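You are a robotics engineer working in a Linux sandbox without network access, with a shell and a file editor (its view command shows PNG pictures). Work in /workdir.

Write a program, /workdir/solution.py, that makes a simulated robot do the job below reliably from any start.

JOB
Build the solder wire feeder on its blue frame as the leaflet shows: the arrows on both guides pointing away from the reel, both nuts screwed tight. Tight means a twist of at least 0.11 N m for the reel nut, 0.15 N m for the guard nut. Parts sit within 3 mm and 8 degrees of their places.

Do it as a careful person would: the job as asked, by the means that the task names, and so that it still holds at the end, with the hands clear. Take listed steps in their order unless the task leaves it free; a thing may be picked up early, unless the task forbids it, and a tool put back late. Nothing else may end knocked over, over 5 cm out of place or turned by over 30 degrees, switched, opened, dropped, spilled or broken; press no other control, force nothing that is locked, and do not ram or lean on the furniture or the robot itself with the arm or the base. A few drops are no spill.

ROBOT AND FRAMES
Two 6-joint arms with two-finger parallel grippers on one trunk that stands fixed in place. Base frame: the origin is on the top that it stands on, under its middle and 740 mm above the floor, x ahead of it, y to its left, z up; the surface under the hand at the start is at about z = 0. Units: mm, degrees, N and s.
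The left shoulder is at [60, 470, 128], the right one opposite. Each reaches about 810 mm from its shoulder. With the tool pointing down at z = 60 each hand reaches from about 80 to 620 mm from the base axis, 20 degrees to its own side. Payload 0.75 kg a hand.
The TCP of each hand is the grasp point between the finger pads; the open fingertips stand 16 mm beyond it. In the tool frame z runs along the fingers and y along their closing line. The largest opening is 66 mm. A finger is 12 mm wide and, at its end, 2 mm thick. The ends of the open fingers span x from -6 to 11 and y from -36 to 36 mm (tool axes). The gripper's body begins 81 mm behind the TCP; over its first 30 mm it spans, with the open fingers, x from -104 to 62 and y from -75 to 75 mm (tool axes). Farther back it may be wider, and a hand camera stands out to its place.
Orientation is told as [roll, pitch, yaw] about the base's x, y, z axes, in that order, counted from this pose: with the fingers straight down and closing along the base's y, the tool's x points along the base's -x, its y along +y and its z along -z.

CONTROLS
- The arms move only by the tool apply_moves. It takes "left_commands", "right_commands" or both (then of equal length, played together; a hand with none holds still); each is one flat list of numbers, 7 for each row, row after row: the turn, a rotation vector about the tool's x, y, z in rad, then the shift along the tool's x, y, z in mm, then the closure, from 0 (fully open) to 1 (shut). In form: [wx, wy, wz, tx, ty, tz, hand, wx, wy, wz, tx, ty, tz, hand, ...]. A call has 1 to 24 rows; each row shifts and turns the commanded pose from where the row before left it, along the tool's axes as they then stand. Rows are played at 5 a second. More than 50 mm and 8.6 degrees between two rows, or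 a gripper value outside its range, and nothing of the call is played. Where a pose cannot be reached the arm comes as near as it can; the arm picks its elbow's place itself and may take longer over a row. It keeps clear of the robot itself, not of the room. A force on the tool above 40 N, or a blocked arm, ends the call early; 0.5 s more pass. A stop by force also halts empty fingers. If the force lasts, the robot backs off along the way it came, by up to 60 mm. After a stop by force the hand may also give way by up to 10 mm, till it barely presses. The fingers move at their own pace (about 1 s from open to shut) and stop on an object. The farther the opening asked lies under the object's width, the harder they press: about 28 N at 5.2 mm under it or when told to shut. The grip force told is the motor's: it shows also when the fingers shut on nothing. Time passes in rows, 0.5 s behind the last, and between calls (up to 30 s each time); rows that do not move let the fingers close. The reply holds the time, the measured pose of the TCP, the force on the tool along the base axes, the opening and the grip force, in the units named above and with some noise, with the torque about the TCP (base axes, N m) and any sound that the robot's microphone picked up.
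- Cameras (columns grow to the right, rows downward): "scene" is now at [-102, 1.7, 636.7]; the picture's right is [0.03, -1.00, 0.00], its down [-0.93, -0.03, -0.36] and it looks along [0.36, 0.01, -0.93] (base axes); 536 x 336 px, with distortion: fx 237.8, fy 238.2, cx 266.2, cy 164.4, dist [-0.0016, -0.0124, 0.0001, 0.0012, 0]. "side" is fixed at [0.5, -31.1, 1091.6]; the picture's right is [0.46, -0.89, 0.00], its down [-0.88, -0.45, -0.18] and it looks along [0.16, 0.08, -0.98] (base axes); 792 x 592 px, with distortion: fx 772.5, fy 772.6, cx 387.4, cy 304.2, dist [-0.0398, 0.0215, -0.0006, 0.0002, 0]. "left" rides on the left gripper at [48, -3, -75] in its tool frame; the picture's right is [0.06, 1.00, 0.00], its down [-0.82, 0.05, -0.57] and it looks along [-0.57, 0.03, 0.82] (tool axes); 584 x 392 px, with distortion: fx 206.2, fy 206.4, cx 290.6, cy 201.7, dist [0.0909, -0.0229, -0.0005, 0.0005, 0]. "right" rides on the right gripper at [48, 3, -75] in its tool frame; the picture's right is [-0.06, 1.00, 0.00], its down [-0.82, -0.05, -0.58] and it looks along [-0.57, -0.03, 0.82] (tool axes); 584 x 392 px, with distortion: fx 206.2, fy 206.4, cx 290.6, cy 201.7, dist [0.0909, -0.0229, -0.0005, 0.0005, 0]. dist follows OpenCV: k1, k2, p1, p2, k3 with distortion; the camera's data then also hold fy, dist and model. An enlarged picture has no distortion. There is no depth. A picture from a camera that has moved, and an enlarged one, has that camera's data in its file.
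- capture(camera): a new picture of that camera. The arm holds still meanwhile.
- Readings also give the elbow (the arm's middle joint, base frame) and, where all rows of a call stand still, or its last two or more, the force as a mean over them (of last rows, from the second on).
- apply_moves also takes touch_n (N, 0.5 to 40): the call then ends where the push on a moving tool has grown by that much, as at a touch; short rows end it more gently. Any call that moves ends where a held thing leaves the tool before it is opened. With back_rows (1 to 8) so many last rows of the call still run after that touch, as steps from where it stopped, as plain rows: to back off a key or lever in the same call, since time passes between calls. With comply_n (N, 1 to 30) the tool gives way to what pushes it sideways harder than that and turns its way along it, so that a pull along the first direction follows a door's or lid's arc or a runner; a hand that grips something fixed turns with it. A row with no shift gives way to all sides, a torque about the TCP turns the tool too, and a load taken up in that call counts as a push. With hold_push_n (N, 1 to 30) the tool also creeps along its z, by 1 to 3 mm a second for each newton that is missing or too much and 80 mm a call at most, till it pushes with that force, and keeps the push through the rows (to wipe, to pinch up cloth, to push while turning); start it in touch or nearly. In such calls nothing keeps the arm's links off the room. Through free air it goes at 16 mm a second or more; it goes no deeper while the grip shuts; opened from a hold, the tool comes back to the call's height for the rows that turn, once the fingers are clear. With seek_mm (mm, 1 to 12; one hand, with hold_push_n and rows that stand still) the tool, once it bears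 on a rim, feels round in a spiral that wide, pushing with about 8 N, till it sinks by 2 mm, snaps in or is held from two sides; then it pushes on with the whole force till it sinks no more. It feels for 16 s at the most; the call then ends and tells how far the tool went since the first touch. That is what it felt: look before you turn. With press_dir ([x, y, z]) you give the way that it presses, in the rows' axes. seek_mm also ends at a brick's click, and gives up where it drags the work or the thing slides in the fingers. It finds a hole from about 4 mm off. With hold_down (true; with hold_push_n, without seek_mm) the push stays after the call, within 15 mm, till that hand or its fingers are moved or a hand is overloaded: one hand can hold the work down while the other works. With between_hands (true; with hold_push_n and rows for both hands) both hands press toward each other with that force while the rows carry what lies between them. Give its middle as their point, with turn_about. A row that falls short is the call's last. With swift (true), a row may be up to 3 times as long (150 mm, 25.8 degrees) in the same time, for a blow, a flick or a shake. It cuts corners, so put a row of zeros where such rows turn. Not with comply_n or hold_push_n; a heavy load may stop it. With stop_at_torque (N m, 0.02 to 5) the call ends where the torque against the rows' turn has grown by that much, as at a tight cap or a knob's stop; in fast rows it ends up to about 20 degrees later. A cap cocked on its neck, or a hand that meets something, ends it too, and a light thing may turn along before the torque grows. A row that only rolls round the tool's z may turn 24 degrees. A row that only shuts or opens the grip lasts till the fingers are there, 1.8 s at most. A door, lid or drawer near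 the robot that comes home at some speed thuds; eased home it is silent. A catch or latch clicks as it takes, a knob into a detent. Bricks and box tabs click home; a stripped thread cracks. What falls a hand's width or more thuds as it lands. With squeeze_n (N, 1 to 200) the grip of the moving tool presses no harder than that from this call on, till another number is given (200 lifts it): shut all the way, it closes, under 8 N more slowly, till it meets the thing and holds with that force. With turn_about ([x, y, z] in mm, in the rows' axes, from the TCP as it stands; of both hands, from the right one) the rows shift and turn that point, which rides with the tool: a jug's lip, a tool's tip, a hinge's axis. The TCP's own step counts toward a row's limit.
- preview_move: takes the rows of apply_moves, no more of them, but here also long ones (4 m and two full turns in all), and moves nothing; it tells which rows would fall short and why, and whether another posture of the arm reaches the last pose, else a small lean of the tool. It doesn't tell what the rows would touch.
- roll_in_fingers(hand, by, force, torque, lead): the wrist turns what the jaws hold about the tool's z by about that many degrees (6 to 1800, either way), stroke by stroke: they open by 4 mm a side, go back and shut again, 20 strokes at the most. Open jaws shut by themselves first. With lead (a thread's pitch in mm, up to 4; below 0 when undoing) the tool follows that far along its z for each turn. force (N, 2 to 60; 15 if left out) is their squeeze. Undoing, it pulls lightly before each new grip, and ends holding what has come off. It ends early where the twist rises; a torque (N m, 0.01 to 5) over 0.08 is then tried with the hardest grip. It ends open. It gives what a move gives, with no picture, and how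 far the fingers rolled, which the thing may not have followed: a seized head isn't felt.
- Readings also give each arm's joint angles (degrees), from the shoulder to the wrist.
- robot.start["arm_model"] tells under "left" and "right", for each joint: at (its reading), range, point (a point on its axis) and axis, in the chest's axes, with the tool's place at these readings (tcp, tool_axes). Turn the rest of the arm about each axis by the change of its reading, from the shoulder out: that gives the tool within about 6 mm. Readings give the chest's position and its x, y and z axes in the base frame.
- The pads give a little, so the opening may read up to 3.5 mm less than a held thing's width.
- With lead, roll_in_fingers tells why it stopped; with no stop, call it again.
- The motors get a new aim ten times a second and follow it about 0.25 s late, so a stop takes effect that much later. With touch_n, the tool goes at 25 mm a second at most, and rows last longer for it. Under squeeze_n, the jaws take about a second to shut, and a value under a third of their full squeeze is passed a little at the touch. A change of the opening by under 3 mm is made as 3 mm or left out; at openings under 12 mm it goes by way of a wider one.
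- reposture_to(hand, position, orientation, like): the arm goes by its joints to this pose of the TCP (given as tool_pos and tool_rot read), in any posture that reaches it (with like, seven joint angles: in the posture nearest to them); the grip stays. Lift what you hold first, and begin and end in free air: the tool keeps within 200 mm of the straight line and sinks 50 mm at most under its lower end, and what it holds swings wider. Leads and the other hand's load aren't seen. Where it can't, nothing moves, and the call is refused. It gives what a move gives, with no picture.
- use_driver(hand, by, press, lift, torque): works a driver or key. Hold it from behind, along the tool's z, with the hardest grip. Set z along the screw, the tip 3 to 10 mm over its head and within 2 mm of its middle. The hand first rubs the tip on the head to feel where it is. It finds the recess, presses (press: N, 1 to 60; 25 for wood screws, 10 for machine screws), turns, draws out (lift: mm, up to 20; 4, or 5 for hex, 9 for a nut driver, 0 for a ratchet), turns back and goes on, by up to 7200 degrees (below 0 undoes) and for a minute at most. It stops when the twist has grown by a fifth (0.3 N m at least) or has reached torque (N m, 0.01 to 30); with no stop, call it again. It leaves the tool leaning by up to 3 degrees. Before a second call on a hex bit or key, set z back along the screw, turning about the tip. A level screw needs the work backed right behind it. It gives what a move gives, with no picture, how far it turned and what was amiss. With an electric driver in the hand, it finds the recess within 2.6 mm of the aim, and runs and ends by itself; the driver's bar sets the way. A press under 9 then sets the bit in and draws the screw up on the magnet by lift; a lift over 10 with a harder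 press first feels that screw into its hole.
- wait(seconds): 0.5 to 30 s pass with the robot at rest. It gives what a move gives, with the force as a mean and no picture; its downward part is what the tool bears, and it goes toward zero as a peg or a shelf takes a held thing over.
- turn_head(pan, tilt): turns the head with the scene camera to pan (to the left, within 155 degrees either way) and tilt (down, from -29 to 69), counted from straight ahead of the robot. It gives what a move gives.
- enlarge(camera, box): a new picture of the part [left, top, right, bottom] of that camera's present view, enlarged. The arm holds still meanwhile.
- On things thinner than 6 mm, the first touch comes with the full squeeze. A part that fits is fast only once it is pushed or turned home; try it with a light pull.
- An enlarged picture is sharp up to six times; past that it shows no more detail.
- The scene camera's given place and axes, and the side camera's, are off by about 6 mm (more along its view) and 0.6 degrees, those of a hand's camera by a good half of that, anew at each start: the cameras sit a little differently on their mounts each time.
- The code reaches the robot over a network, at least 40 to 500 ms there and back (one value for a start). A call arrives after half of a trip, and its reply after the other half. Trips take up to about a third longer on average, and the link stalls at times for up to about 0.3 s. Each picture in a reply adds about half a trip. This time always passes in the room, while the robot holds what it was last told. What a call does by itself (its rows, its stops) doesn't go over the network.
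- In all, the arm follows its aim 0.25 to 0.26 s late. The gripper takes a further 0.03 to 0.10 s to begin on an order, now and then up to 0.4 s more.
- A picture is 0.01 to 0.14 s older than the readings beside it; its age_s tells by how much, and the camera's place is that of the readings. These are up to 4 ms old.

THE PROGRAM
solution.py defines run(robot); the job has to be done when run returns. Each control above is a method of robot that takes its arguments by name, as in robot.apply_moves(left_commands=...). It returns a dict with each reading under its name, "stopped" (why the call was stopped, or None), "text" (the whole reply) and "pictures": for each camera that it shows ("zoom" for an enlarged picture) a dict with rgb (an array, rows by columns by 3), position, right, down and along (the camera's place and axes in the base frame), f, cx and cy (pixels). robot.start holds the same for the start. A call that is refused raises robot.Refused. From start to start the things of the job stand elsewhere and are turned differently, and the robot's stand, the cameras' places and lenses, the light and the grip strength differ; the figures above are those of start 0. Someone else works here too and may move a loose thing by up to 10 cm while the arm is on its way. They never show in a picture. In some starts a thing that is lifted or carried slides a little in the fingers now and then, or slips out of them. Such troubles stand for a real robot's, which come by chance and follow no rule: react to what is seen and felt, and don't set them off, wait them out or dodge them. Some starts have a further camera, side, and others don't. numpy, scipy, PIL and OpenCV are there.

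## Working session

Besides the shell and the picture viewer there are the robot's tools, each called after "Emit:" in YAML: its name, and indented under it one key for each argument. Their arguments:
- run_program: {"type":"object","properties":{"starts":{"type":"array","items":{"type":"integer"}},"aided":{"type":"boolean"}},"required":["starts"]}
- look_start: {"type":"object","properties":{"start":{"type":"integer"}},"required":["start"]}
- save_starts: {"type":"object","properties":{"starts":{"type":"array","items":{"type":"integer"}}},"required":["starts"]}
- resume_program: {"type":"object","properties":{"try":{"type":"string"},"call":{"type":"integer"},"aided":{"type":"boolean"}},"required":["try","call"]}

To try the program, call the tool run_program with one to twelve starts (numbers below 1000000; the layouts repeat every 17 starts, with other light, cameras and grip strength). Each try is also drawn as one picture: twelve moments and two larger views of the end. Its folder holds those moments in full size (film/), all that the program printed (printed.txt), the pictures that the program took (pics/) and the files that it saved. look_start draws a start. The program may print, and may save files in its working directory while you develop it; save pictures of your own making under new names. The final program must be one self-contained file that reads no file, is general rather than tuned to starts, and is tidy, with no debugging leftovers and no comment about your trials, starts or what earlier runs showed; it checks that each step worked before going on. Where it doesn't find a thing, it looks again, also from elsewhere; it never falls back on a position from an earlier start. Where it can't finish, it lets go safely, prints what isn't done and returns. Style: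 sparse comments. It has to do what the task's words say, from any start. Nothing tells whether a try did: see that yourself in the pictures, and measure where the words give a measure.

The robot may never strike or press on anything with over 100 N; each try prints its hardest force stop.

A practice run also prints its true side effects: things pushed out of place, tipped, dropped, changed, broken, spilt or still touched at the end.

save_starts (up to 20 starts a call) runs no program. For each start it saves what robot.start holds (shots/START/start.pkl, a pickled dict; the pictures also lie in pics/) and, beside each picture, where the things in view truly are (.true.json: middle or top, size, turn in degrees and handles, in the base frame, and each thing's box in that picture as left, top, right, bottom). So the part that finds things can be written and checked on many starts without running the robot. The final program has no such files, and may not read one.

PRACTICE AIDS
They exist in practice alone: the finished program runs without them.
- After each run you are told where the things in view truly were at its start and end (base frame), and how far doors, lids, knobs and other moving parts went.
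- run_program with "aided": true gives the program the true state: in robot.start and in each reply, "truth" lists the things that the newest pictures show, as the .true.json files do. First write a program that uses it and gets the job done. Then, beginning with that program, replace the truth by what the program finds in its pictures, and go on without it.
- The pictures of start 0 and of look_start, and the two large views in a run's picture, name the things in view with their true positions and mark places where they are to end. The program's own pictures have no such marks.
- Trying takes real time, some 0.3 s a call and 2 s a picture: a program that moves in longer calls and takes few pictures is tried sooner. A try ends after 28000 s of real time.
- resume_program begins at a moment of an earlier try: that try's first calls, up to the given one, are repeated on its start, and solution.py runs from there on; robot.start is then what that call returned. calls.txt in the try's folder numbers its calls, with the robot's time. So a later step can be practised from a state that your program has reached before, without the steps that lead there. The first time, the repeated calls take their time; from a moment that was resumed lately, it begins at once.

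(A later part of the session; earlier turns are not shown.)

Emit:
run_program:
  starts: [88,98,99,100,101,102,103,104,105,106,107,108]

```text
start 88: the program ran to its end; ended at 1044 s after 918 calls; force stops 0; side effects: none; picture: runs/037_start88/film.png
truly, at the start (base frame, mm): feeder frame middle [310.0, -78.0, 46.0], turned -149.0 degrees; cork brake disc middle [201.0, 192.0, 6.0], turned 56.0 degrees; wire reel middle [291.0, 222.0, 18.0], turned 39.0 degrees; pinch lever middle [397.0, 289.0, 13.0], turned -126.0 degrees; drive roller middle [132.0, -342.0, 8.0], turned -80.0 degrees; pinch roller middle [381.0, -221.0, 8.0], turned 172.0 degrees; inlet guide middle [302.0, -343.0, 14.0], turned -89.0 degrees; outlet guide middle [114.0, -239.0, 14.0], turned 56.0 degrees; roller guard middle [422.0, -361.0, 7.0], turned 173.0 degrees; reel nut middle [88.0, 335.0, 10.0], turned 153.0 degrees; guard nut middle [246.0, -226.0, 10.0], turned -122.0 degrees; corner bracket middle [567.0, 458.0, 22.0], turned -89.0 degrees; corner bracket middle [567.0, 510.0, 22.0], turned -93.0 degrees; corner bracket middle [568.0, 404.0, 22.0], turned -92.0 degrees; spare bracket bin middle [590.0, 460.0, 35.0], turned -88.0 degrees; corner bracket middle [610.0, 462.0, 22.0], turned -85.0 degrees
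truly, at the end (base frame, mm): feeder frame middle [310.0, -80.0, 46.0], turned -150.0 degrees; cork brake disc middle [378.0, -66.0, 38.0], turned -65.0 degrees; wire reel middle [378.0, -66.0, 61.0], turned -22.0 degrees; pinch lever middle [292.0, -125.0, 45.0], turned -150.0 degrees; drive roller middle [275.0, -87.0, 50.0], turned -31.0 degrees; pinch roller middle [288.0, -110.0, 50.0], turned -130.0 degrees; inlet guide middle [315.0, -79.0, 46.0], turned -151.0 degrees; outlet guide middle [242.0, -120.0, 46.0], turned -150.0 degrees; roller guard middle [271.0, -88.0, 69.0], turned -151.0 degrees; reel nut middle [378.0, -66.0, 89.0], turned -118.0 degrees; guard nut middle [258.0, -57.0, 85.0], turned -98.0 degrees
Trying again: the drive roller lies otherwise than was thought
The feeder is built.

start 98: the program ran to its end; ended at 897 s after 824 calls; force stops 0; side effects: none; picture: runs/037_start98/film.png
truly, at the start (base frame, mm): feeder frame middle [200.0, 79.0, 46.0], turned -1.0 degrees; cork brake disc middle [194.0, 342.0, 6.0], turned 149.0 degrees; wire reel middle [288.0, 339.0, 18.0], turned -62.0 degrees; pinch lever middle [358.0, 499.0, 13.0], turned 138.0 degrees; drive roller middle [203.0, -195.0, 8.0], turned -44.0 degrees; pinch roller middle [189.0, -126.0, 8.0], turned 109.0 degrees; inlet guide middle [56.0, -299.0, 14.0], turned -133.0 degrees; outlet guide middle [55.0, -98.0, 14.0], turned 48.0 degrees; roller guard middle [287.0, -83.0, 7.0], turned -118.0 degrees; reel nut middle [240.0, 184.0, 10.0], turned -88.0 degrees; guard nut middle [197.0, -273.0, 10.0], turned 6.0 degrees; leaflet middle [508.0, 198.0, 133.0], turned -92.0 degrees; terminal block middle [569.0, -298.0, 13.0], turned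 -95.0 degrees; terminal block middle [572.0, -371.0, 13.0], turned -85.0 degrees; terminal block middle [567.0, -439.0, 13.0], turned -91.0 degrees
truly, at the end (base frame, mm): feeder frame middle [200.0, 80.0, 46.0], turned -2.0 degrees; cork brake disc middle [135.0, 105.0, 38.0], turned -50.0 degrees; wire reel middle [134.0, 104.0, 61.0], turned -171.0 degrees; pinch lever middle [239.0, 109.0, 45.0], turned -2.0 degrees; drive roller middle [233.0, 67.0, 50.0], turned -3.0 degrees; pinch roller middle [235.0, 94.0, 50.0], turned -179.0 degrees; inlet guide middle [195.0, 82.0, 46.0], turned -2.0 degrees; outlet guide middle [279.0, 78.0, 46.0], turned -3.0 degrees; roller guard middle [238.0, 66.0, 69.0], turned -2.0 degrees; reel nut middle [135.0, 104.0, 89.0], turned 178.0 degrees; guard nut middle [232.0, 33.0, 85.0], turned -92.0 degrees; corner bracket middle [518.0, 505.0, 22.0], turned -92.0 degrees; corner bracket middle [517.0, 558.0, 22.0], turned -89.0 degrees; corner bracket middle [517.0, 610.0, 22.0], turned -93.0 degrees; spare bracket bin middle [540.0, 560.0, 35.0], turned -88.0 degrees; corner bracket middle [563.0, 510.0, 22.0], turned -85.0 degrees
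The feeder is built.

start 99: the program ran to its end; ended at 1239 s after 890 calls; force stops 0; side effects: none; picture: runs/037_start99/film.png
truly, at the start (base frame, mm): feeder frame middle [181.0, -33.0, 46.0], turned -171.0 degrees; cork brake disc middle [312.0, 277.0, 6.0], turned 151.0 degrees; wire reel middle [376.0, 66.0, 18.0], turned 56.0 degrees; pinch lever middle [59.0, 274.0, 13.0], turned -82.0 degrees; drive roller middle [246.0, -166.0, 8.0], turned -87.0 degrees; pinch roller middle [266.0, -281.0, 8.0], turned -89.0 degrees; inlet guide middle [296.0, 171.0, 14.0], turned -145.0 degrees; outlet guide middle [216.0, -242.0, 14.0], turned 113.0 degrees; roller guard middle [79.0, -310.0, 7.0], turned -137.0 degrees; reel nut middle [378.0, 200.0, 10.0], turned 169.0 degrees; guard nut middle [278.0, -382.0, 10.0], turned 109.0 degrees; leaflet middle [567.0, -35.0, 133.0], turned -95.0 degrees; terminal block middle [619.0, -398.0, 13.0], turned -95.0 degrees; terminal block middle [622.0, -471.0, 13.0], turned -85.0 degrees; terminal block middle [617.0, -539.0, 13.0], turned -91.0 degrees
truly, at the end (base frame, mm): feeder frame middle [181.0, -26.0, 46.0], turned -168.0 degrees; cork brake disc middle [250.0, -34.0, 38.0], turned 164.0 degrees; wire reel middle [251.0, -34.0, 61.0], turned 127.0 degrees; pinch lever middle [151.0, -64.0, 45.0], turned -168.0 degrees; drive roller middle [146.0, -22.0, 50.0], turned -108.0 degrees; pinch roller middle [151.0, -48.0, 50.0], turned -123.0 degrees; inlet guide middle [187.0, -27.0, 46.0], turned -168.0 degrees; outlet guide middle [104.0, -44.0, 46.0], turned -168.0 degrees; roller guard middle [142.0, -22.0, 69.0], turned -168.0 degrees; reel nut middle [250.0, -34.0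, 89.0], turned -164.0 degrees; guard nut middle [139.0, 11.0, 85.0], turned 165.0 degrees; corner bracket middle [567.0, 458.0, 22.0], turned -89.0 degrees
Trying again: the pinch lever is not where it was
Trying again: the roller guard slipped out of the fingers
Trying again: the roller guard slipped out of the fingers
The feeder is built.

start 100: the program ran to its end; ended at 1291 s after 914 calls; force stops 0; side effects: none; picture: runs/037_start100/film.png
truly, at the start (base frame, mm): feeder frame middle [203.0, -74.0, 46.0], turned -175.0 degrees; cork brake disc middle [228.0, 262.0, 6.0], turned -124.0 degrees; wire reel middle [343.0, 62.0, 18.0], turned 45.0 degrees; pinch lever middle [83.0, 134.0, 13.0], turned 87.0 degrees; drive roller middle [203.0, 135.0, 8.0], turned 55.0 degrees; pinch roller middle [319.0, -333.0, 8.0], turned -165.0 degrees; inlet guide middle [181.0, -254.0, 14.0], turned 166.0 degrees; outlet guide middle [363.0, -193.0, 14.0], turned 179.0 degrees; roller guard middle [274.0, -415.0, 7.0], turned 74.0 degrees; reel nut middle [134.0, 224.0, 10.0], turned 92.0 degrees; guard nut middle [265.0, -231.0, 10.0], turned 90.0 degrees; corner bracket middle [517.0, 458.0, 22.0], turned -89.0 degrees; corner bracket middle [517.0, 510.0, 22.0], turned -93.0 degrees; corner bracket middle [518.0, 405.0, 22.0], turned -92.0 degrees; spare bracket bin middle [540.0, 460.0, 35.0], turned -88.0 degrees; corner bracket middle [560.0, 462.0, 22.0], turned -85.0 degrees
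truly, at the end (base frame, mm): feeder frame middle [203.0, -74.0, 46.0], turned -175.0 degrees; cork brake disc middle [271.0, -91.0, 38.0], turned -149.0 degrees; wire reel middle [271.0, -91.0, 61.0], turned -39.0 degrees; pinch lever middle [168.0, -107.0, 45.0], turned -176.0 degrees; drive roller middle [169.0, -65.0, 50.0], turned 65.0 degrees; pinch roller middle [171.0, -91.0, 50.0], turned -144.0 degrees; inlet guide middle [209.0, -75.0, 46.0], turned -175.0 degrees; outlet guide middle [124.0, -82.0, 46.0], turned -175.0 degrees; roller guard middle [164.0, -65.0, 69.0], turned -175.0 degrees; reel nut middle [271.0, -90.0, 89.0], turned 155.0 degrees; guard nut middle [166.0, -32.0, 85.0], turned 135.0 degrees; corner bracket middle [517.0, 458.0, 22.0], turned -89.0 degrees; corner bracket middle [517.0, 510.0, 22.0], turned -93.0 degrees; corner bracket middle [518.0, 405.0, 22.0], turned -92.0 degrees; spare bracket bin middle [540.0, 460.0, 35.0], turned -88.0 degrees; corner bracket middle [560.0, 462.0, 22.0], turned -85.0 degrees
Trying again: the pinch lever is not where it was
The feeder is built.

start 101: the program ran to its end; ended at 1172 s after 988 calls; force stops 0; side effects: none; picture: runs/037_start101/film.png
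truly, at the start (base frame, mm): feeder frame middle [174.0, 138.0, 46.0], turned -159.0 degrees; cork brake disc middle [144.0, 2.0, 6.0], turned 144.0 degrees; wire reel middle [246.0, 354.0, 18.0], turned 72.0 degrees; pinch lever middle [300.0, 467.0, 13.0], turned -38.0 degrees; drive roller middle [302.0, 12.0, 8.0], turned 22.0 degrees; pinch roller middle [380.0, 173.0, 8.0], turned -14.0 degrees; inlet guide middle [207.0, -113.0, 14.0], turned -179.0 degrees; outlet guide middle [363.0, -43.0, 14.0], turned -143.0 degrees; roller guard middle [387.0, -169.0, 7.0], turned 170.0 degrees; reel nut middle [254.0, 270.0, 10.0], turned -112.0 degrees; guard nut middle [152.0, -218.0, 10.0], turned 85.0 degrees; leaflet middle [579.0, 28.0, 133.0], turned -92.0 degrees; terminal block middle [619.0, -298.0, 13.0], turned -95.0 degrees; corner bracket middle [568.0, 504.0, 22.0], turned -92.0 degrees
truly, at the end (base frame, mm): feeder frame middle [174.0, 141.0, 46.0], turned -159.0 degrees; cork brake disc middle [243.0, 144.0, 38.0], turned -113.0 degrees; wire reel middle [243.0, 144.0, 61.0], turned 123.0 degrees; pinch lever middle [149.0, 98.0, 45.0], turned -159.0 degrees; drive roller middle [138.0, 139.0, 50.0], turned -38.0 degrees; pinch roller middle [148.0, 114.0, 50.0], turned 7.0 degrees; inlet guide middle [179.0, 141.0, 46.0], turned -159.0 degrees; outlet guide middle [100.0, 109.0, 46.0], turned -158.0 degrees; roller guard middle [134.0, 138.0, 69.0], turned -159.0 degrees; reel nut middle [243.0, 144.0, 89.0], turned -61.0 degrees; guard nut middle [125.0, 170.0, 85.0], turned -46.0 degrees
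Trying again: the roller guard has slid in the fingers
Trying again: the roller guard slipped out of the fingers
Trying again: the cork brake disc slipped out of the fingers
The feeder is built.

start 102: the program ran to its end; ended at 1893 s after 1098 calls; force stops 2, the hardest at 40 N; side effects: none; picture: runs/037_start102/film.png
truly, at the start (base frame, mm): feeder frame middle [161.0, 27.0, 46.0], turned -93.0 degrees; cork brake disc middle [319.0, 338.0, 6.0], turned 90.0 degrees; wire reel middle [107.0, 189.0, 18.0], turned 138.0 degrees; pinch lever middle [212.0, 419.0, 13.0], turned 114.0 degrees; drive roller middle [306.0, 23.0, 8.0], turned -45.0 degrees; pinch roller middle [98.0, -141.0, 8.0], turned 74.0 degrees; inlet guide middle [8.0, 132.0, 14.0], turned 153.0 degrees; outlet guide middle [219.0, -160.0, 14.0], turned -83.0 degrees; roller guard middle [307.0, -246.0, 7.0], turned -171.0 degrees; reel nut middle [187.0, 242.0, 10.0], turned 171.0 degrees; guard nut middle [42.0, -161.0, 10.0], turned -105.0 degrees; leaflet middle [473.0, 64.0, 133.0], turned -89.0 degrees; terminal block middle [519.0, -298.0, 13.0], turned -95.0 degrees; corner bracket middle [468.0, 504.0, 22.0], turned -92.0 degrees
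truly, at the end (base frame, mm): feeder frame middle [205.0, 66.0, 46.0], turned -118.0 degrees; cork brake disc middle [255.0, 114.0, 38.0], turned 111.0 degrees; wire reel middle [255.0, 114.0, 61.0], turned 171.0 degrees; pinch lever middle [213.0, 19.0, 45.0], turned -119.0 degrees; drive roller middle [178.0, 42.0, 50.0], turned -58.0 degrees; pinch roller middle [202.0, 30.0, 50.0], turned 1.0 degrees; inlet guide middle [209.0, 70.0, 46.0], turned -119.0 degrees; outlet guide middle [168.0, -4.0, 46.0], turned -118.0 degrees; roller guard middle [176.0, 38.0, 69.0], turned -119.0 degrees; reel nut middle [255.0, 114.0, 97.0], turned 111.0 degrees; guard nut middle [149.0, 58.0, 85.0], turned -166.0 degrees; corner bracket middle [468.0, 504.0, 22.0], turned -92.0 degrees; corner bracket middle [467.0, 558.0, 22.0], turned -89.0 degrees; spare bracket bin middle [490.0, 560.0, 35.0], turned -88.0 degrees; corner bracket middle [467.0, 610.0, 22.0], turned -93.0 degrees; terminal block middle [517.0, -439.0, 13.0], turned -91.0 degrees
Trying again: the wire reel is not where it was
Trying again: the reel nut does not go on
Trying again: the left arm was stopped: stopped in row 19 (left hand): the force on the tool passed its limit at 40 N (the readings are from after the stop); the commanded pose is now the measured one
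Trying again: the reel nut slipped out of the fingers
Stopped: the reel nut is nowhere in sight
Not done: reel nut

start 103: the program ran to its end; ended at 842 s after 792 calls; force stops 0; side effects: none; picture: runs/037_start103/film.png
truly, at the start (base frame, mm): feeder frame middle [251.0, 66.0, 46.0], turned -7.0 degrees; cork brake disc middle [178.0, 256.0, 6.0], turned 2.0 degrees; wire reel middle [95.0, 289.0, 18.0], turned -152.0 degrees; pinch lever middle [304.0, 341.0, 13.0], turned -168.0 degrees; drive roller middle [292.0, 209.0, 8.0], turned -40.0 degrees; pinch roller middle [303.0, -337.0, 8.0], turned 40.0 degrees; inlet guide middle [206.0, -168.0, 14.0], turned -127.0 degrees; outlet guide middle [88.0, -63.0, 14.0], turned 166.0 degrees; roller guard middle [385.0, -95.0, 7.0], turned -33.0 degrees; reel nut middle [208.0, 429.0, 10.0], turned -85.0 degrees; guard nut middle [319.0, -256.0, 10.0], turned 140.0 degrees; leaflet middle [562.0, 85.0, 133.0], turned -88.0 degrees; terminal block middle [619.0, -298.0, 13.0], turned -95.0 degrees; corner bracket middle [568.0, 504.0, 22.0], turned -92.0 degrees; terminal block middle [622.0, -371.0, 13.0], turned -85.0 degrees
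truly, at the end (base frame, mm): feeder frame middle [251.0, 66.0, 46.0], turned -8.0 degrees; cork brake disc middle [189.0, 98.0, 38.0], turned 173.0 degrees; wire reel middle [189.0, 97.0, 61.0], turned 110.0 degrees; pinch lever middle [293.0, 91.0, 45.0], turned -8.0 degrees; drive roller middle [283.0, 50.0, 50.0], turned -68.0 degrees; pinch roller middle [287.0, 76.0, 50.0], turned 62.0 degrees; inlet guide middle [246.0, 69.0, 46.0], turned -8.0 degrees; outlet guide middle [330.0, 57.0, 46.0], turned -8.0 degrees; roller guard middle [287.0, 49.0, 69.0], turned -8.0 degrees; reel nut middle [189.0, 98.0, 89.0], turned 83.0 degrees; guard nut middle [278.0, 17.0, 85.0], turned 38.0 degrees
The feeder is built.

start 104: the program ran to its end; ended at 1236 s after 801 calls; force stops 0; side effects: none; picture: runs/037_start104/film.png
truly, at the start (base frame, mm): feeder frame middle [246.0, 39.0, 46.0], turned 3.0 degrees; cork brake disc middle [211.0, 292.0, 6.0], turned -97.0 degrees; wire reel middle [162.0, 162.0, 18.0], turned -127.0 degrees; pinch lever middle [202.0, 444.0, 13.0], turned 118.0 degrees; drive roller middle [219.0, -186.0, 8.0], turned -143.0 degrees; pinch roller middle [125.0, -58.0, 8.0], turned 104.0 degrees; inlet guide middle [69.0, -257.0, 14.0], turned -42.0 degrees; outlet guide middle [296.0, 276.0, 14.0], turned -27.0 degrees; roller guard middle [325.0, -99.0, 7.0], turned -66.0 degrees; reel nut middle [358.0, 252.0, 10.0], turned 75.0 degrees; guard nut middle [40.0, -196.0, 10.0], turned 24.0 degrees; leaflet middle [505.0, 64.0, 133.0], turned -89.0 degrees; terminal block middle [572.0, -371.0, 13.0], turned -85.0 degrees; terminal block middle [569.0, -298.0, 13.0], turned -95.0 degrees; terminal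 block middle [567.0, -439.0, 13.0], turned -91.0 degrees
truly, at the end (base frame, mm): feeder frame middle [245.0, 39.0, 46.0], turned 3.0 degrees; cork brake disc middle [179.0, 57.0, 38.0], turned 146.0 degrees; wire reel middle [179.0, 57.0, 61.0], turned 161.0 degrees; pinch lever middle [282.0, 70.0, 45.0], turned 2.0 degrees; drive roller middle [280.0, 29.0, 50.0], turned -117.0 degrees; pinch roller middle [279.0, 55.0, 50.0], turned 121.0 degrees; inlet guide middle [240.0, 40.0, 46.0], turned 3.0 degrees; outlet guide middle [325.0, 44.0, 46.0], turned 2.0 degrees; roller guard middle [284.0, 28.0, 69.0], turned 3.0 degrees; reel nut middle [178.0, 58.0, 89.0], turned -87.0 degrees; guard nut middle [281.0, -5.0, 85.0], turned -114.0 degrees; corner bracket middle [518.0, 504.0, 22.0], turned -92.0 degrees; corner bracket middle [517.0, 558.0, 22.0], turned -89.0 degrees; corner bracket middle [517.0, 610.0, 22.0], turned -93.0 degrees; spare bracket bin middle [540.0, 560.0, 35.0], turned -88.0 degrees
The feeder is built.

start 105: the program ran to its end; ended at 1093 s after 906 calls; force stops 0; side effects: none; picture: runs/037_start105/film.png
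truly, at the start (base frame, mm): feeder frame middle [310.0, -77.0, 46.0], turned -149.0 degrees; cork brake disc middle [201.0, 192.0, 6.0], turned 56.0 degrees; wire reel middle [290.0, 222.0, 18.0], turned 39.0 degrees; pinch lever middle [397.0, 289.0, 13.0], turned -126.0 degrees; drive roller middle [133.0, -342.0, 8.0], turned -80.0 degrees; pinch roller middle [381.0, -221.0, 8.0], turned 172.0 degrees; inlet guide middle [302.0, -343.0, 14.0], turned -89.0 degrees; outlet guide middle [114.0, -239.0, 14.0], turned 56.0 degrees; roller guard middle [422.0, -360.0, 7.0], turned 173.0 degrees; reel nut middle [88.0, 335.0, 10.0], turned 153.0 degrees; guard nut middle [246.0, -226.0, 10.0], turned -122.0 degrees; corner bracket middle [567.0, 458.0, 22.0], turned -89.0 degrees; corner bracket middle [567.0, 510.0, 22.0], turned -93.0 degrees; corner bracket middle [568.0, 405.0, 22.0], turned -92.0 degrees; spare bracket bin middle [590.0, 460.0, 35.0], turned -88.0 degrees; corner bracket middle [610.0, 462.0, 22.0], turned -85.0 degrees
truly, at the end (base frame, mm): feeder frame middle [310.0, -77.0, 46.0], turned -149.0 degrees; cork brake disc middle [378.0, -62.0, 38.0], turned -64.0 degrees; wire reel middle [378.0, -62.0, 61.0], turned -21.0 degrees; pinch lever middle [293.0, -123.0, 45.0], turned -149.0 degrees; drive roller middle [275.0, -85.0, 50.0], turned -29.0 degrees; pinch roller middle [289.0, -107.0, 50.0], turned -128.0 degrees; inlet guide middle [315.0, -76.0, 46.0], turned -149.0 degrees; outlet guide middle [243.0, -119.0, 46.0], turned -149.0 degrees; roller guard middle [271.0, -87.0, 69.0], turned -149.0 degrees; reel nut middle [378.0, -62.0, 89.0], turned -117.0 degrees; guard nut middle [257.0, -56.0, 85.0], turned -97.0 degrees
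The feeder is built.

start 106: the program ran to its end; ended at 1059 s after 882 calls; force stops 0; side effects: none; picture: runs/037_start106/film.png
truly, at the start (base frame, mm): feeder frame middle [223.0, 63.0, 46.0], turned -88.0 degrees; cork brake disc middle [292.0, 290.0, 6.0], turned -116.0 degrees; wire reel middle [201.0, 221.0, 18.0], turned -24.0 degrees; pinch lever middle [373.0, 376.0, 13.0], turned 170.0 degrees; drive roller middle [356.0, -43.0, 8.0], turned -6.0 degrees; pinch roller middle [194.0, -189.0, 8.0], turned 84.0 degrees; inlet guide middle [269.0, 202.0, 14.0], turned -170.0 degrees; outlet guide middle [228.0, -116.0, 14.0], turned -12.0 degrees; roller guard middle [309.0, -196.0, 7.0], turned -80.0 degrees; reel nut middle [410.0, 177.0, 10.0], turned 13.0 degrees; guard nut middle [329.0, 24.0, 10.0], turned 139.0 degrees; leaflet middle [557.0, 106.0, 133.0], turned -94.0 degrees; terminal block middle [619.0, -298.0, 13.0], turned -95.0 degrees; terminal block middle [622.0, -371.0, 13.0], turned -85.0 degrees
truly, at the end (base frame, mm): feeder frame middle [222.0, 63.0, 46.0], turned -88.0 degrees; cork brake disc middle [242.0, 130.0, 38.0], turned -11.0 degrees; wire reel middle [242.0, 130.0, 61.0], turned 109.0 degrees; pinch lever middle [254.0, 26.0, 45.0], turned -88.0 degrees; drive roller middle [212.0, 29.0, 50.0], turned 91.0 degrees; pinch roller middle [238.0, 30.0, 50.0], turned -14.0 degrees; inlet guide middle [224.0, 69.0, 46.0], turned -88.0 degrees; outlet guide middle [226.0, -16.0, 46.0], turned -88.0 degrees; roller guard middle [211.0, 25.0, 69.0], turned -88.0 degrees; reel nut middle [242.0, 130.0, 89.0], turned -119.0 degrees; guard nut middle [178.0, 28.0, 85.0], turned 63.0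 degrees
Trying again: the pinch lever slipped out of the fingers
Trying again: the outlet guide is not where it was
Trying again: the outlet guide needs another grip
The feeder is built.

start 107: the program ran to its end; ended at 1144 s after 958 calls; force stops 0; side effects: none; picture: runs/037_start107/film.png
truly, at the start (base frame, mm): feeder frame middle [181.0, 89.0, 46.0], turned 57.0 degrees; cork brake disc middle [365.0, 52.0, 6.0], turned -67.0 degrees; wire reel middle [326.0, 262.0, 18.0], turned 31.0 degrees; pinch lever middle [128.0, 334.0, 13.0], turned 172.0 degrees; drive roller middle [285.0, -227.0, 8.0], turned 145.0 degrees; pinch roller middle [313.0, -76.0, 8.0], turned -6.0 degrees; inlet guide middle [325.0, 160.0, 14.0], turned -65.0 degrees; outlet guide middle [422.0, -241.0, 14.0], turned 12.0 degrees; roller guard middle [181.0, -194.0, 7.0], turned 118.0 degrees; reel nut middle [307.0, 409.0, 10.0], turned 88.0 degrees; guard nut middle [397.0, -103.0, 10.0], turned 36.0 degrees; leaflet middle [563.0, 29.0, 133.0], turned -93.0 degrees; terminal block middle [619.0, -298.0, 13.0], turned -95.0 degrees
truly, at the end (base frame, mm): feeder frame middle [181.0, 89.0, 46.0], turned 57.0 degrees; cork brake disc middle [127.0, 45.0, 38.0], turned -109.0 degrees; wire reel middle [127.0, 45.0, 61.0], turned -61.0 degrees; pinch lever middle [176.0, 137.0, 45.0], turned 58.0 degrees; drive roller middle [209.0, 111.0, 50.0], turned 177.0 degrees; pinch roller middle [187.0, 126.0, 50.0], turned -9.0 degrees; inlet guide middle [177.0, 85.0, 46.0], turned 57.0 degrees; outlet guide middle [222.0, 157.0, 46.0], turned 57.0 degrees; roller guard middle [211.0, 114.0, 69.0], turned 57.0 degrees; reel nut middle [127.0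, 45.0, 89.0], turned -4.0 degrees; guard nut middle [237.0, 93.0, 85.0], turned 99.0 degrees
The feeder is built.

start 108: the program ran to its end; ended at 1092 s after 932 calls; force stops 0; side effects: none; picture: runs/037_start108/film.png
truly, at the start (base frame, mm): feeder frame middle [240.0, 59.0, 46.0], turned 90.0 degrees; cork brake disc middle [235.0, 348.0, 6.0], turned -158.0 degrees; wire reel middle [209.0, 253.0, 18.0], turned 100.0 degrees; pinch lever middle [378.0, 394.0, 13.0], turned 57.0 degrees; drive roller middle [51.0, -223.0, 8.0], turned -89.0 degrees; pinch roller middle [299.0, -227.0, 8.0], turned 170.0 degrees; inlet guide middle [352.0, 121.0, 14.0], turned 109.0 degrees; outlet guide middle [215.0, -155.0, 14.0], turned 175.0 degrees; roller guard middle [421.0, -269.0, 7.0], turned -119.0 degrees; reel nut middle [141.0, 59.0, 10.0], turned -21.0 degrees; guard nut middle [346.0, -158.0, 10.0], turned 161.0 degrees; leaflet middle [575.0, 78.0, 133.0], turned -88.0 degrees
truly, at the end (base frame, mm): feeder frame middle [239.0, 60.0, 46.0], turned 89.0 degrees; cork brake disc middle [215.0, -6.0, 38.0], turned 169.0 degrees; wire reel middle [216.0, -6.0, 61.0], turned 99.0 degrees; pinch lever middle [209.0, 98.0, 45.0], turned 89.0 degrees; drive roller middle [251.0, 94.0, 50.0], turned -153.0 degrees; pinch roller middle [225.0, 94.0, 50.0], turned 153.0 degrees; inlet guide middle [236.0, 55.0, 46.0], turned 89.0 degrees; outlet guide middle [238.0, 139.0, 46.0], turned 89.0 degrees; roller guard middle [251.0, 98.0, 69.0], turned 89.0 degrees; reel nut middle [215.0, -6.0, 89.0], turned -127.0 degrees; guard nut middle [284.0, 93.0, 85.0], turned -64.0 degrees
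The feeder is built.
```

```bash
cd /workdir; R=runs/037_start102; grep turn_head $R/calls.txt | tr '\n' ';'; echo; ls $R/pics | grep "scene.png" | sort -n | tr '\n' ' '; echo; ls $R/pics | grep png | sort -n | tail -190 | tr '\n' ' ' | sed 's/.png//g'
```

```text
7 12.4 s turn_head;60 122.3 s turn_head;96 184.4 s turn_head;146 261.9 s turn_head;202 338.2 s turn_head;253 413.5 s turn_head;308 492.3 s turn_head;359 558.0 s turn_head;415 629.7 s turn_head;549 860.2 s turn_head;610 933.5 s turn_head;630 956.4 s turn_head;683 1018.7 s turn_head;836 1207.5 s turn_head;
000_scene.png 010_scene.png 078_scene.png 118_scene.png 173_scene.png 233_scene.png 287_scene.png 345_scene.png 398_scene.png 456_scene.png 595_scene.png 657_scene.png 677_scene.png 731_scene.png 887_scene.png 
595_scene 596_zoom 597_zoom 598_zoom 599_zoom 600_zoom 601_zoom 602_zoom 603_zoom 604_zoom 608_left 611_zoom 613_zoom 618_zoom 620_zoom 621_left 623_zoom 624_left 626_zoom 627_left 632_zoom 647_zoom 648_left 652_zoom 653_left 657_scene 658_zoom 659_zoom 660_zoom 661_zoom 662_zoom 663_zoom 664_zoom 665_zoom 666_zoom 670_left 673_zoom 677_scene 678_zoom 679_zoom 680_zoom 681_zoom 682_zoom 683_zoom 684_zoom 685_zoom 686_zoom 690_left 693_zoom 695_zoom 700_zoom 702_zoom 703_left 705_zoom 706_left 711_zoom 720_zoom 721_left 726_zoom 727_left 731_scene 732_zoom 733_zoom 734_zoom 735_zoom 736_zoom 737_zoom 738_zoom 739_zoom 740_zoom 744_left 747_zoom 749_zoom 754_zoom 756_zoom 757_left 759_zoom 760_left 762_zoom 763_left 771_zoom 777_zoom 778_left 785_zoom 789_zoom 790_left 799_zoom 803_zoom 804_left 813_zoom 817_zoom 818_left 829_zoom 835_zoom 836_left 847_zoom 854_zoom 855_left 862_zoom 866_zoom 867_left 877_zoom 887_scene 888_zoom 889_zoom 890_zoom 891_zoom 892_zoom 893_zoom 894_zoom 895_zoom 896_zoom 900_zoom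 903_zoom 906_zoom 909_zoom 912_zoom 915_zoom 920_zoom 923_zoom 926_zoom 929_left 932_zoom 935_zoom 938_zoom 943_zoom 947_zoom 950_zoom 955_zoom 958_zoom 961_zoom 963_left 966_zoom 969_zoom 972_zoom 977_zoom 980_zoom 983_zoom 987_zoom 990_zoom 993_zoom 995_left 998_zoom 1001_zoom 1004_zoom 1009_zoom 1012_zoom 1015_zoom 1019_right 1024_zoom 1027_zoom 1030_zoom 1034_right 1038_zoom 1041_zoom 1044_zoom 1048_zoom 1051_zoom 1054_zoom 1058_zoom 1061_zoom 1064_zoom 1068_left 1072_zoom 1075_zoom 1078_zoom 1082_zoom 1085_zoom 1088_zoom 1091_left 1094_zoom 1097_zoom 1100_zoom 1103_zoom 1107_zoom 1110_zoom 1114_right 1117_zoom 1120_zoom 1123_zoom 1126_zoom 1129_zoom 1132_zoom 1136_zoom 1139_zoom 1142_zoom 1145_right 1148_zoom 1151_zoom 1154_zoom 
```

View /workdir/runs/037_start102/film.png

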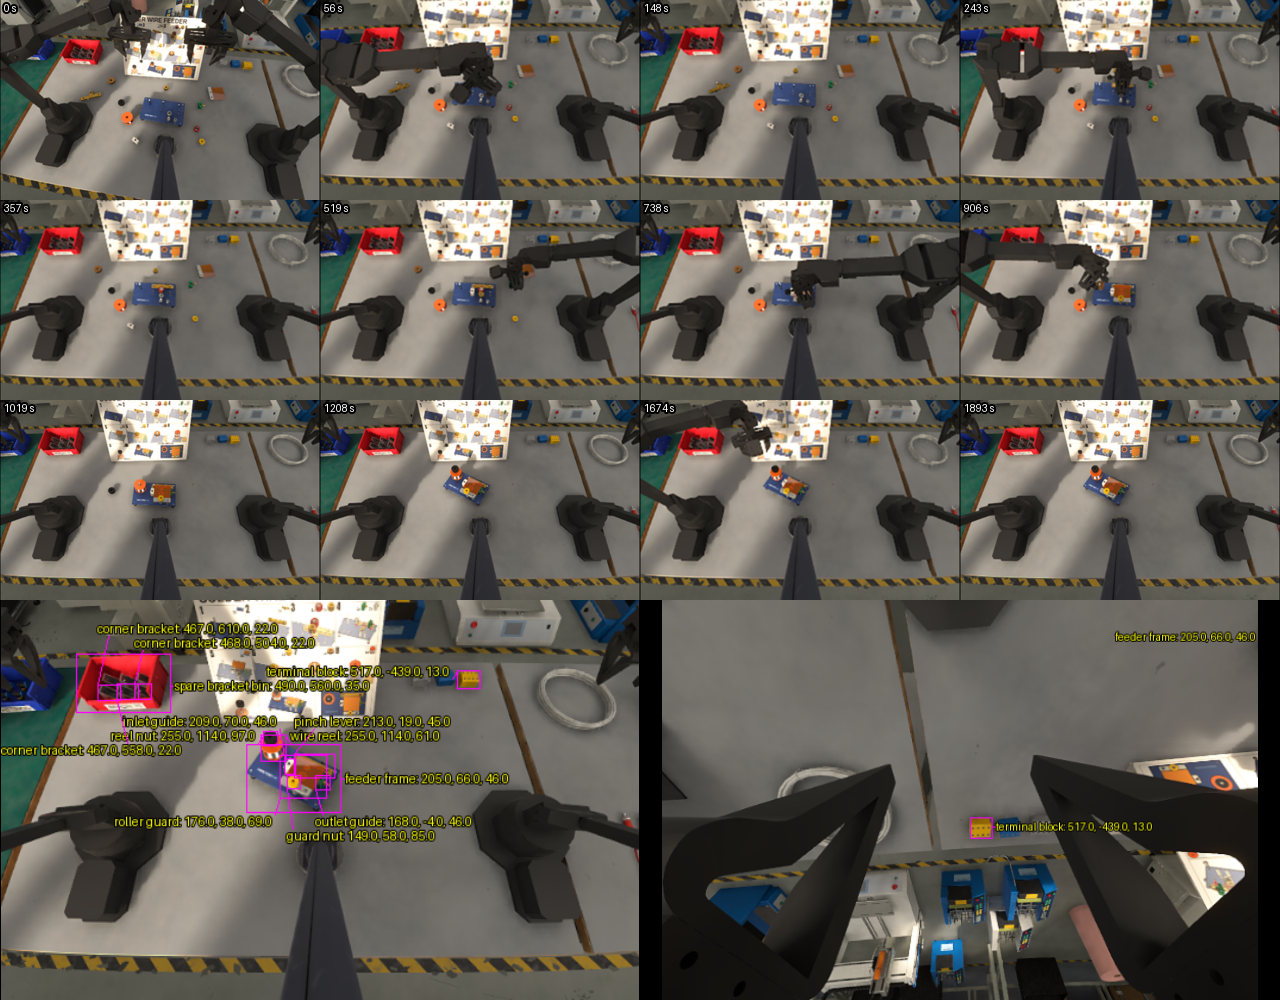

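```bash
cd /workdir; cmp solution.py /tmp/final_037.py && echo same; wc -l src/*.py; cat runs/037_start102/printed.txt; sed -n '675,840p' runs/037_start102/calls.txt | cut -c1-200
```

```text
same
    65 src/a_geom.py
    99 src/b_shape.py
   162 src/c_view.py
   100 src/d_models.py
   108 src/d_parts.py
   208 src/e_find.py
   274 src/f_arm.py
   309 src/g_room.py
   606 src/h_job.py
  1931 total
Trying again: the wire reel is not where it was
Trying again: the reel nut does not go on
Trying again: the left arm was stopped: stopped in row 19 (left hand): the force on the tool passed its limit at 40 N (the readings are from after the stop); the commanded pose is now the measured one
Trying again: the reel nut slipped out of the fingers
Stopped: the reel nut is nowhere in sight
Not done: reel nut
675 1006.3 s capture
676 1007.8 s apply_moves
677 1009.2 s apply_moves
678 1010.5 s apply_moves
679 1011.0 s enlarge
680 1011.6 s capture
681 1016.1 s apply_moves
682 1017.3 s reposture_to
683 1018.7 s turn_head
684 1019.2 s capture
685 1019.9 s enlarge
686 1020.5 s enlarge
687 1021.2 s enlarge
688 1021.9 s enlarge
689 1022.5 s enlarge
690 1023.2 s enlarge
691 1023.8 s enlarge
692 1024.4 s enlarge
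693 1025.1 s enlarge
694 1027.2 s preview_move
695 1027.7 s preview_move
696 1030.3 s apply_moves
697 1030.7 s capture
698 1031.8 s preview_move
699 1033.2 s apply_moves
700 1033.6 s enlarge
701 1035.7 s apply_moves
702 1036.1 s enlarge
703 1037.6 s apply_moves
704 1038.8 s apply_moves
705 1040.1 s apply_moves
706 1041.3 s apply_moves
707 1041.8 s enlarge
708 1044.9 s apply_moves
709 1045.3 s enlarge
710 1046.0 s capture
711 1047.4 s apply_moves
712 1047.9 s enlarge
713 1048.6 s capture
714 1050.0 s apply_moves
715 1050.4 s enlarge
716 1051.1 s capture
717 1052.6 s apply_moves
718 1054.0 s apply_moves
719 1055.1 s apply_moves
720 1056.2 s apply_moves
721 1057.6 s apply_moves
722 1059.0 s apply_moves
723 1060.5 s apply_moves
724 1061.0 s enlarge
725 1062.5 s apply_moves
726 1063.6 s apply_moves
727 1064.8 s apply_moves
728 1066.0 s apply_moves
729 1067.2 s apply_moves
730 1067.7 s enlarge
731 1068.3 s capture
732 1070.8 s apply_moves
733 1072.1 s apply_moves
734 1073.5 s apply_moves
735 1075.2 s apply_moves
736 1076.8 s apply_moves
737 1077.2 s enlarge
738 1078.6 s apply_moves
739 1079.8 s apply_moves
740 1081.0 s apply_moves
741 1081.4 s enlarge
742 1082.1 s capture
743 1084.4 s apply_moves
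744 1085.5 s apply_moves
745 1086.7 s apply_moves
746 1087.8 s apply_moves
747 1089.2 s apply_moves
748 1090.8 s apply_moves
749 1092.1 s apply_moves
750 1093.7 s apply_moves
751 1094.2 s enlarge
752 1095.6 s apply_moves
753 1096.7 s apply_moves
754 1097.9 s apply_moves
755 1098.3 s enlarge
756 1099.0 s capture
757 1101.3 s apply_moves
758 1102.5 s apply_moves
759 1103.7 s apply_moves
760 1104.8 s apply_moves
761 1106.0 s apply_moves
762 1107.4 s apply_moves
763 1109.0 s apply_moves
764 1110.6 s apply_moves
765 1111.0 s enlarge
766 1112.6 s apply_moves
767 1113.8 s apply_moves
768 1115.0 s apply_moves
769 1115.4 s enlarge
770 1116.1 s capture
771 1118.6 s apply_moves
772 1119.8 s apply_moves
773 1120.9 s apply_moves
774 1122.0 s apply_moves
775 1123.3 s apply_moves
776 1124.4 s apply_moves
777 1125.6 s apply_moves
778 1127.0 s apply_moves
779 1128.3 s apply_moves
780 1129.7 s apply_moves
781 1130.1 s enlarge
782 1132.7 s apply_moves
783 1133.8 s apply_moves
784 1135.0 s apply_moves
785 1136.3 s apply_moves
786 1136.8 s enlarge
787 1137.5 s capture
788 1140.0 s apply_moves
789 1141.2 s apply_moves
790 1142.3 s apply_moves
791 1143.4 s apply_moves
792 1144.6 s apply_moves
793 1145.8 s apply_moves
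794 1147.0 s apply_moves
795 1148.4 s apply_moves
796 1149.7 s apply_moves
797 1151.1 s apply_moves
798 1151.6 s enlarge
799 1154.0 s apply_moves
800 1155.2 s apply_moves
801 1156.3 s apply_moves
802 1157.5 s apply_moves
803 1158.7 s apply_moves
804 1159.8 s apply_moves
805 1160.3 s enlarge
806 1161.0 s capture
807 1163.5 s apply_moves
808 1164.6 s apply_moves
809 1165.8 s apply_moves
810 1167.1 s apply_moves
811 1168.7 s apply_moves
812 1170.0 s apply_moves
813 1170.5 s enlarge
814 1173.0 s apply_moves
815 1174.2 s apply_moves
816 1175.3 s apply_moves
817 1175.8 s enlarge
818 1176.5 s capture
819 1178.8 s apply_moves
820 1180.0 s apply_moves
821 1181.2 s apply_moves
822 1182.3 s apply_moves
823 1183.5 s apply_moves
824 1184.6 s apply_moves
825 1185.8 s apply_moves
826 1187.1 s apply_moves
827 1188.7 s apply_moves
828 1189.2 s enlarge
829 1190.6 s apply_moves
830 1196.0 s apply_moves
831 1198.1 s apply_moves
832 1199.4 s apply_moves
833 1200.9 s apply_moves
834 1204.9 s apply_moves
835 1206.1 s reposture_to
836 1207.5 s turn_head
837 1208.0 s capture
838 1208.7 s enlarge
839 1209.4 s enlarge
840 1210.0 s enlarge
```

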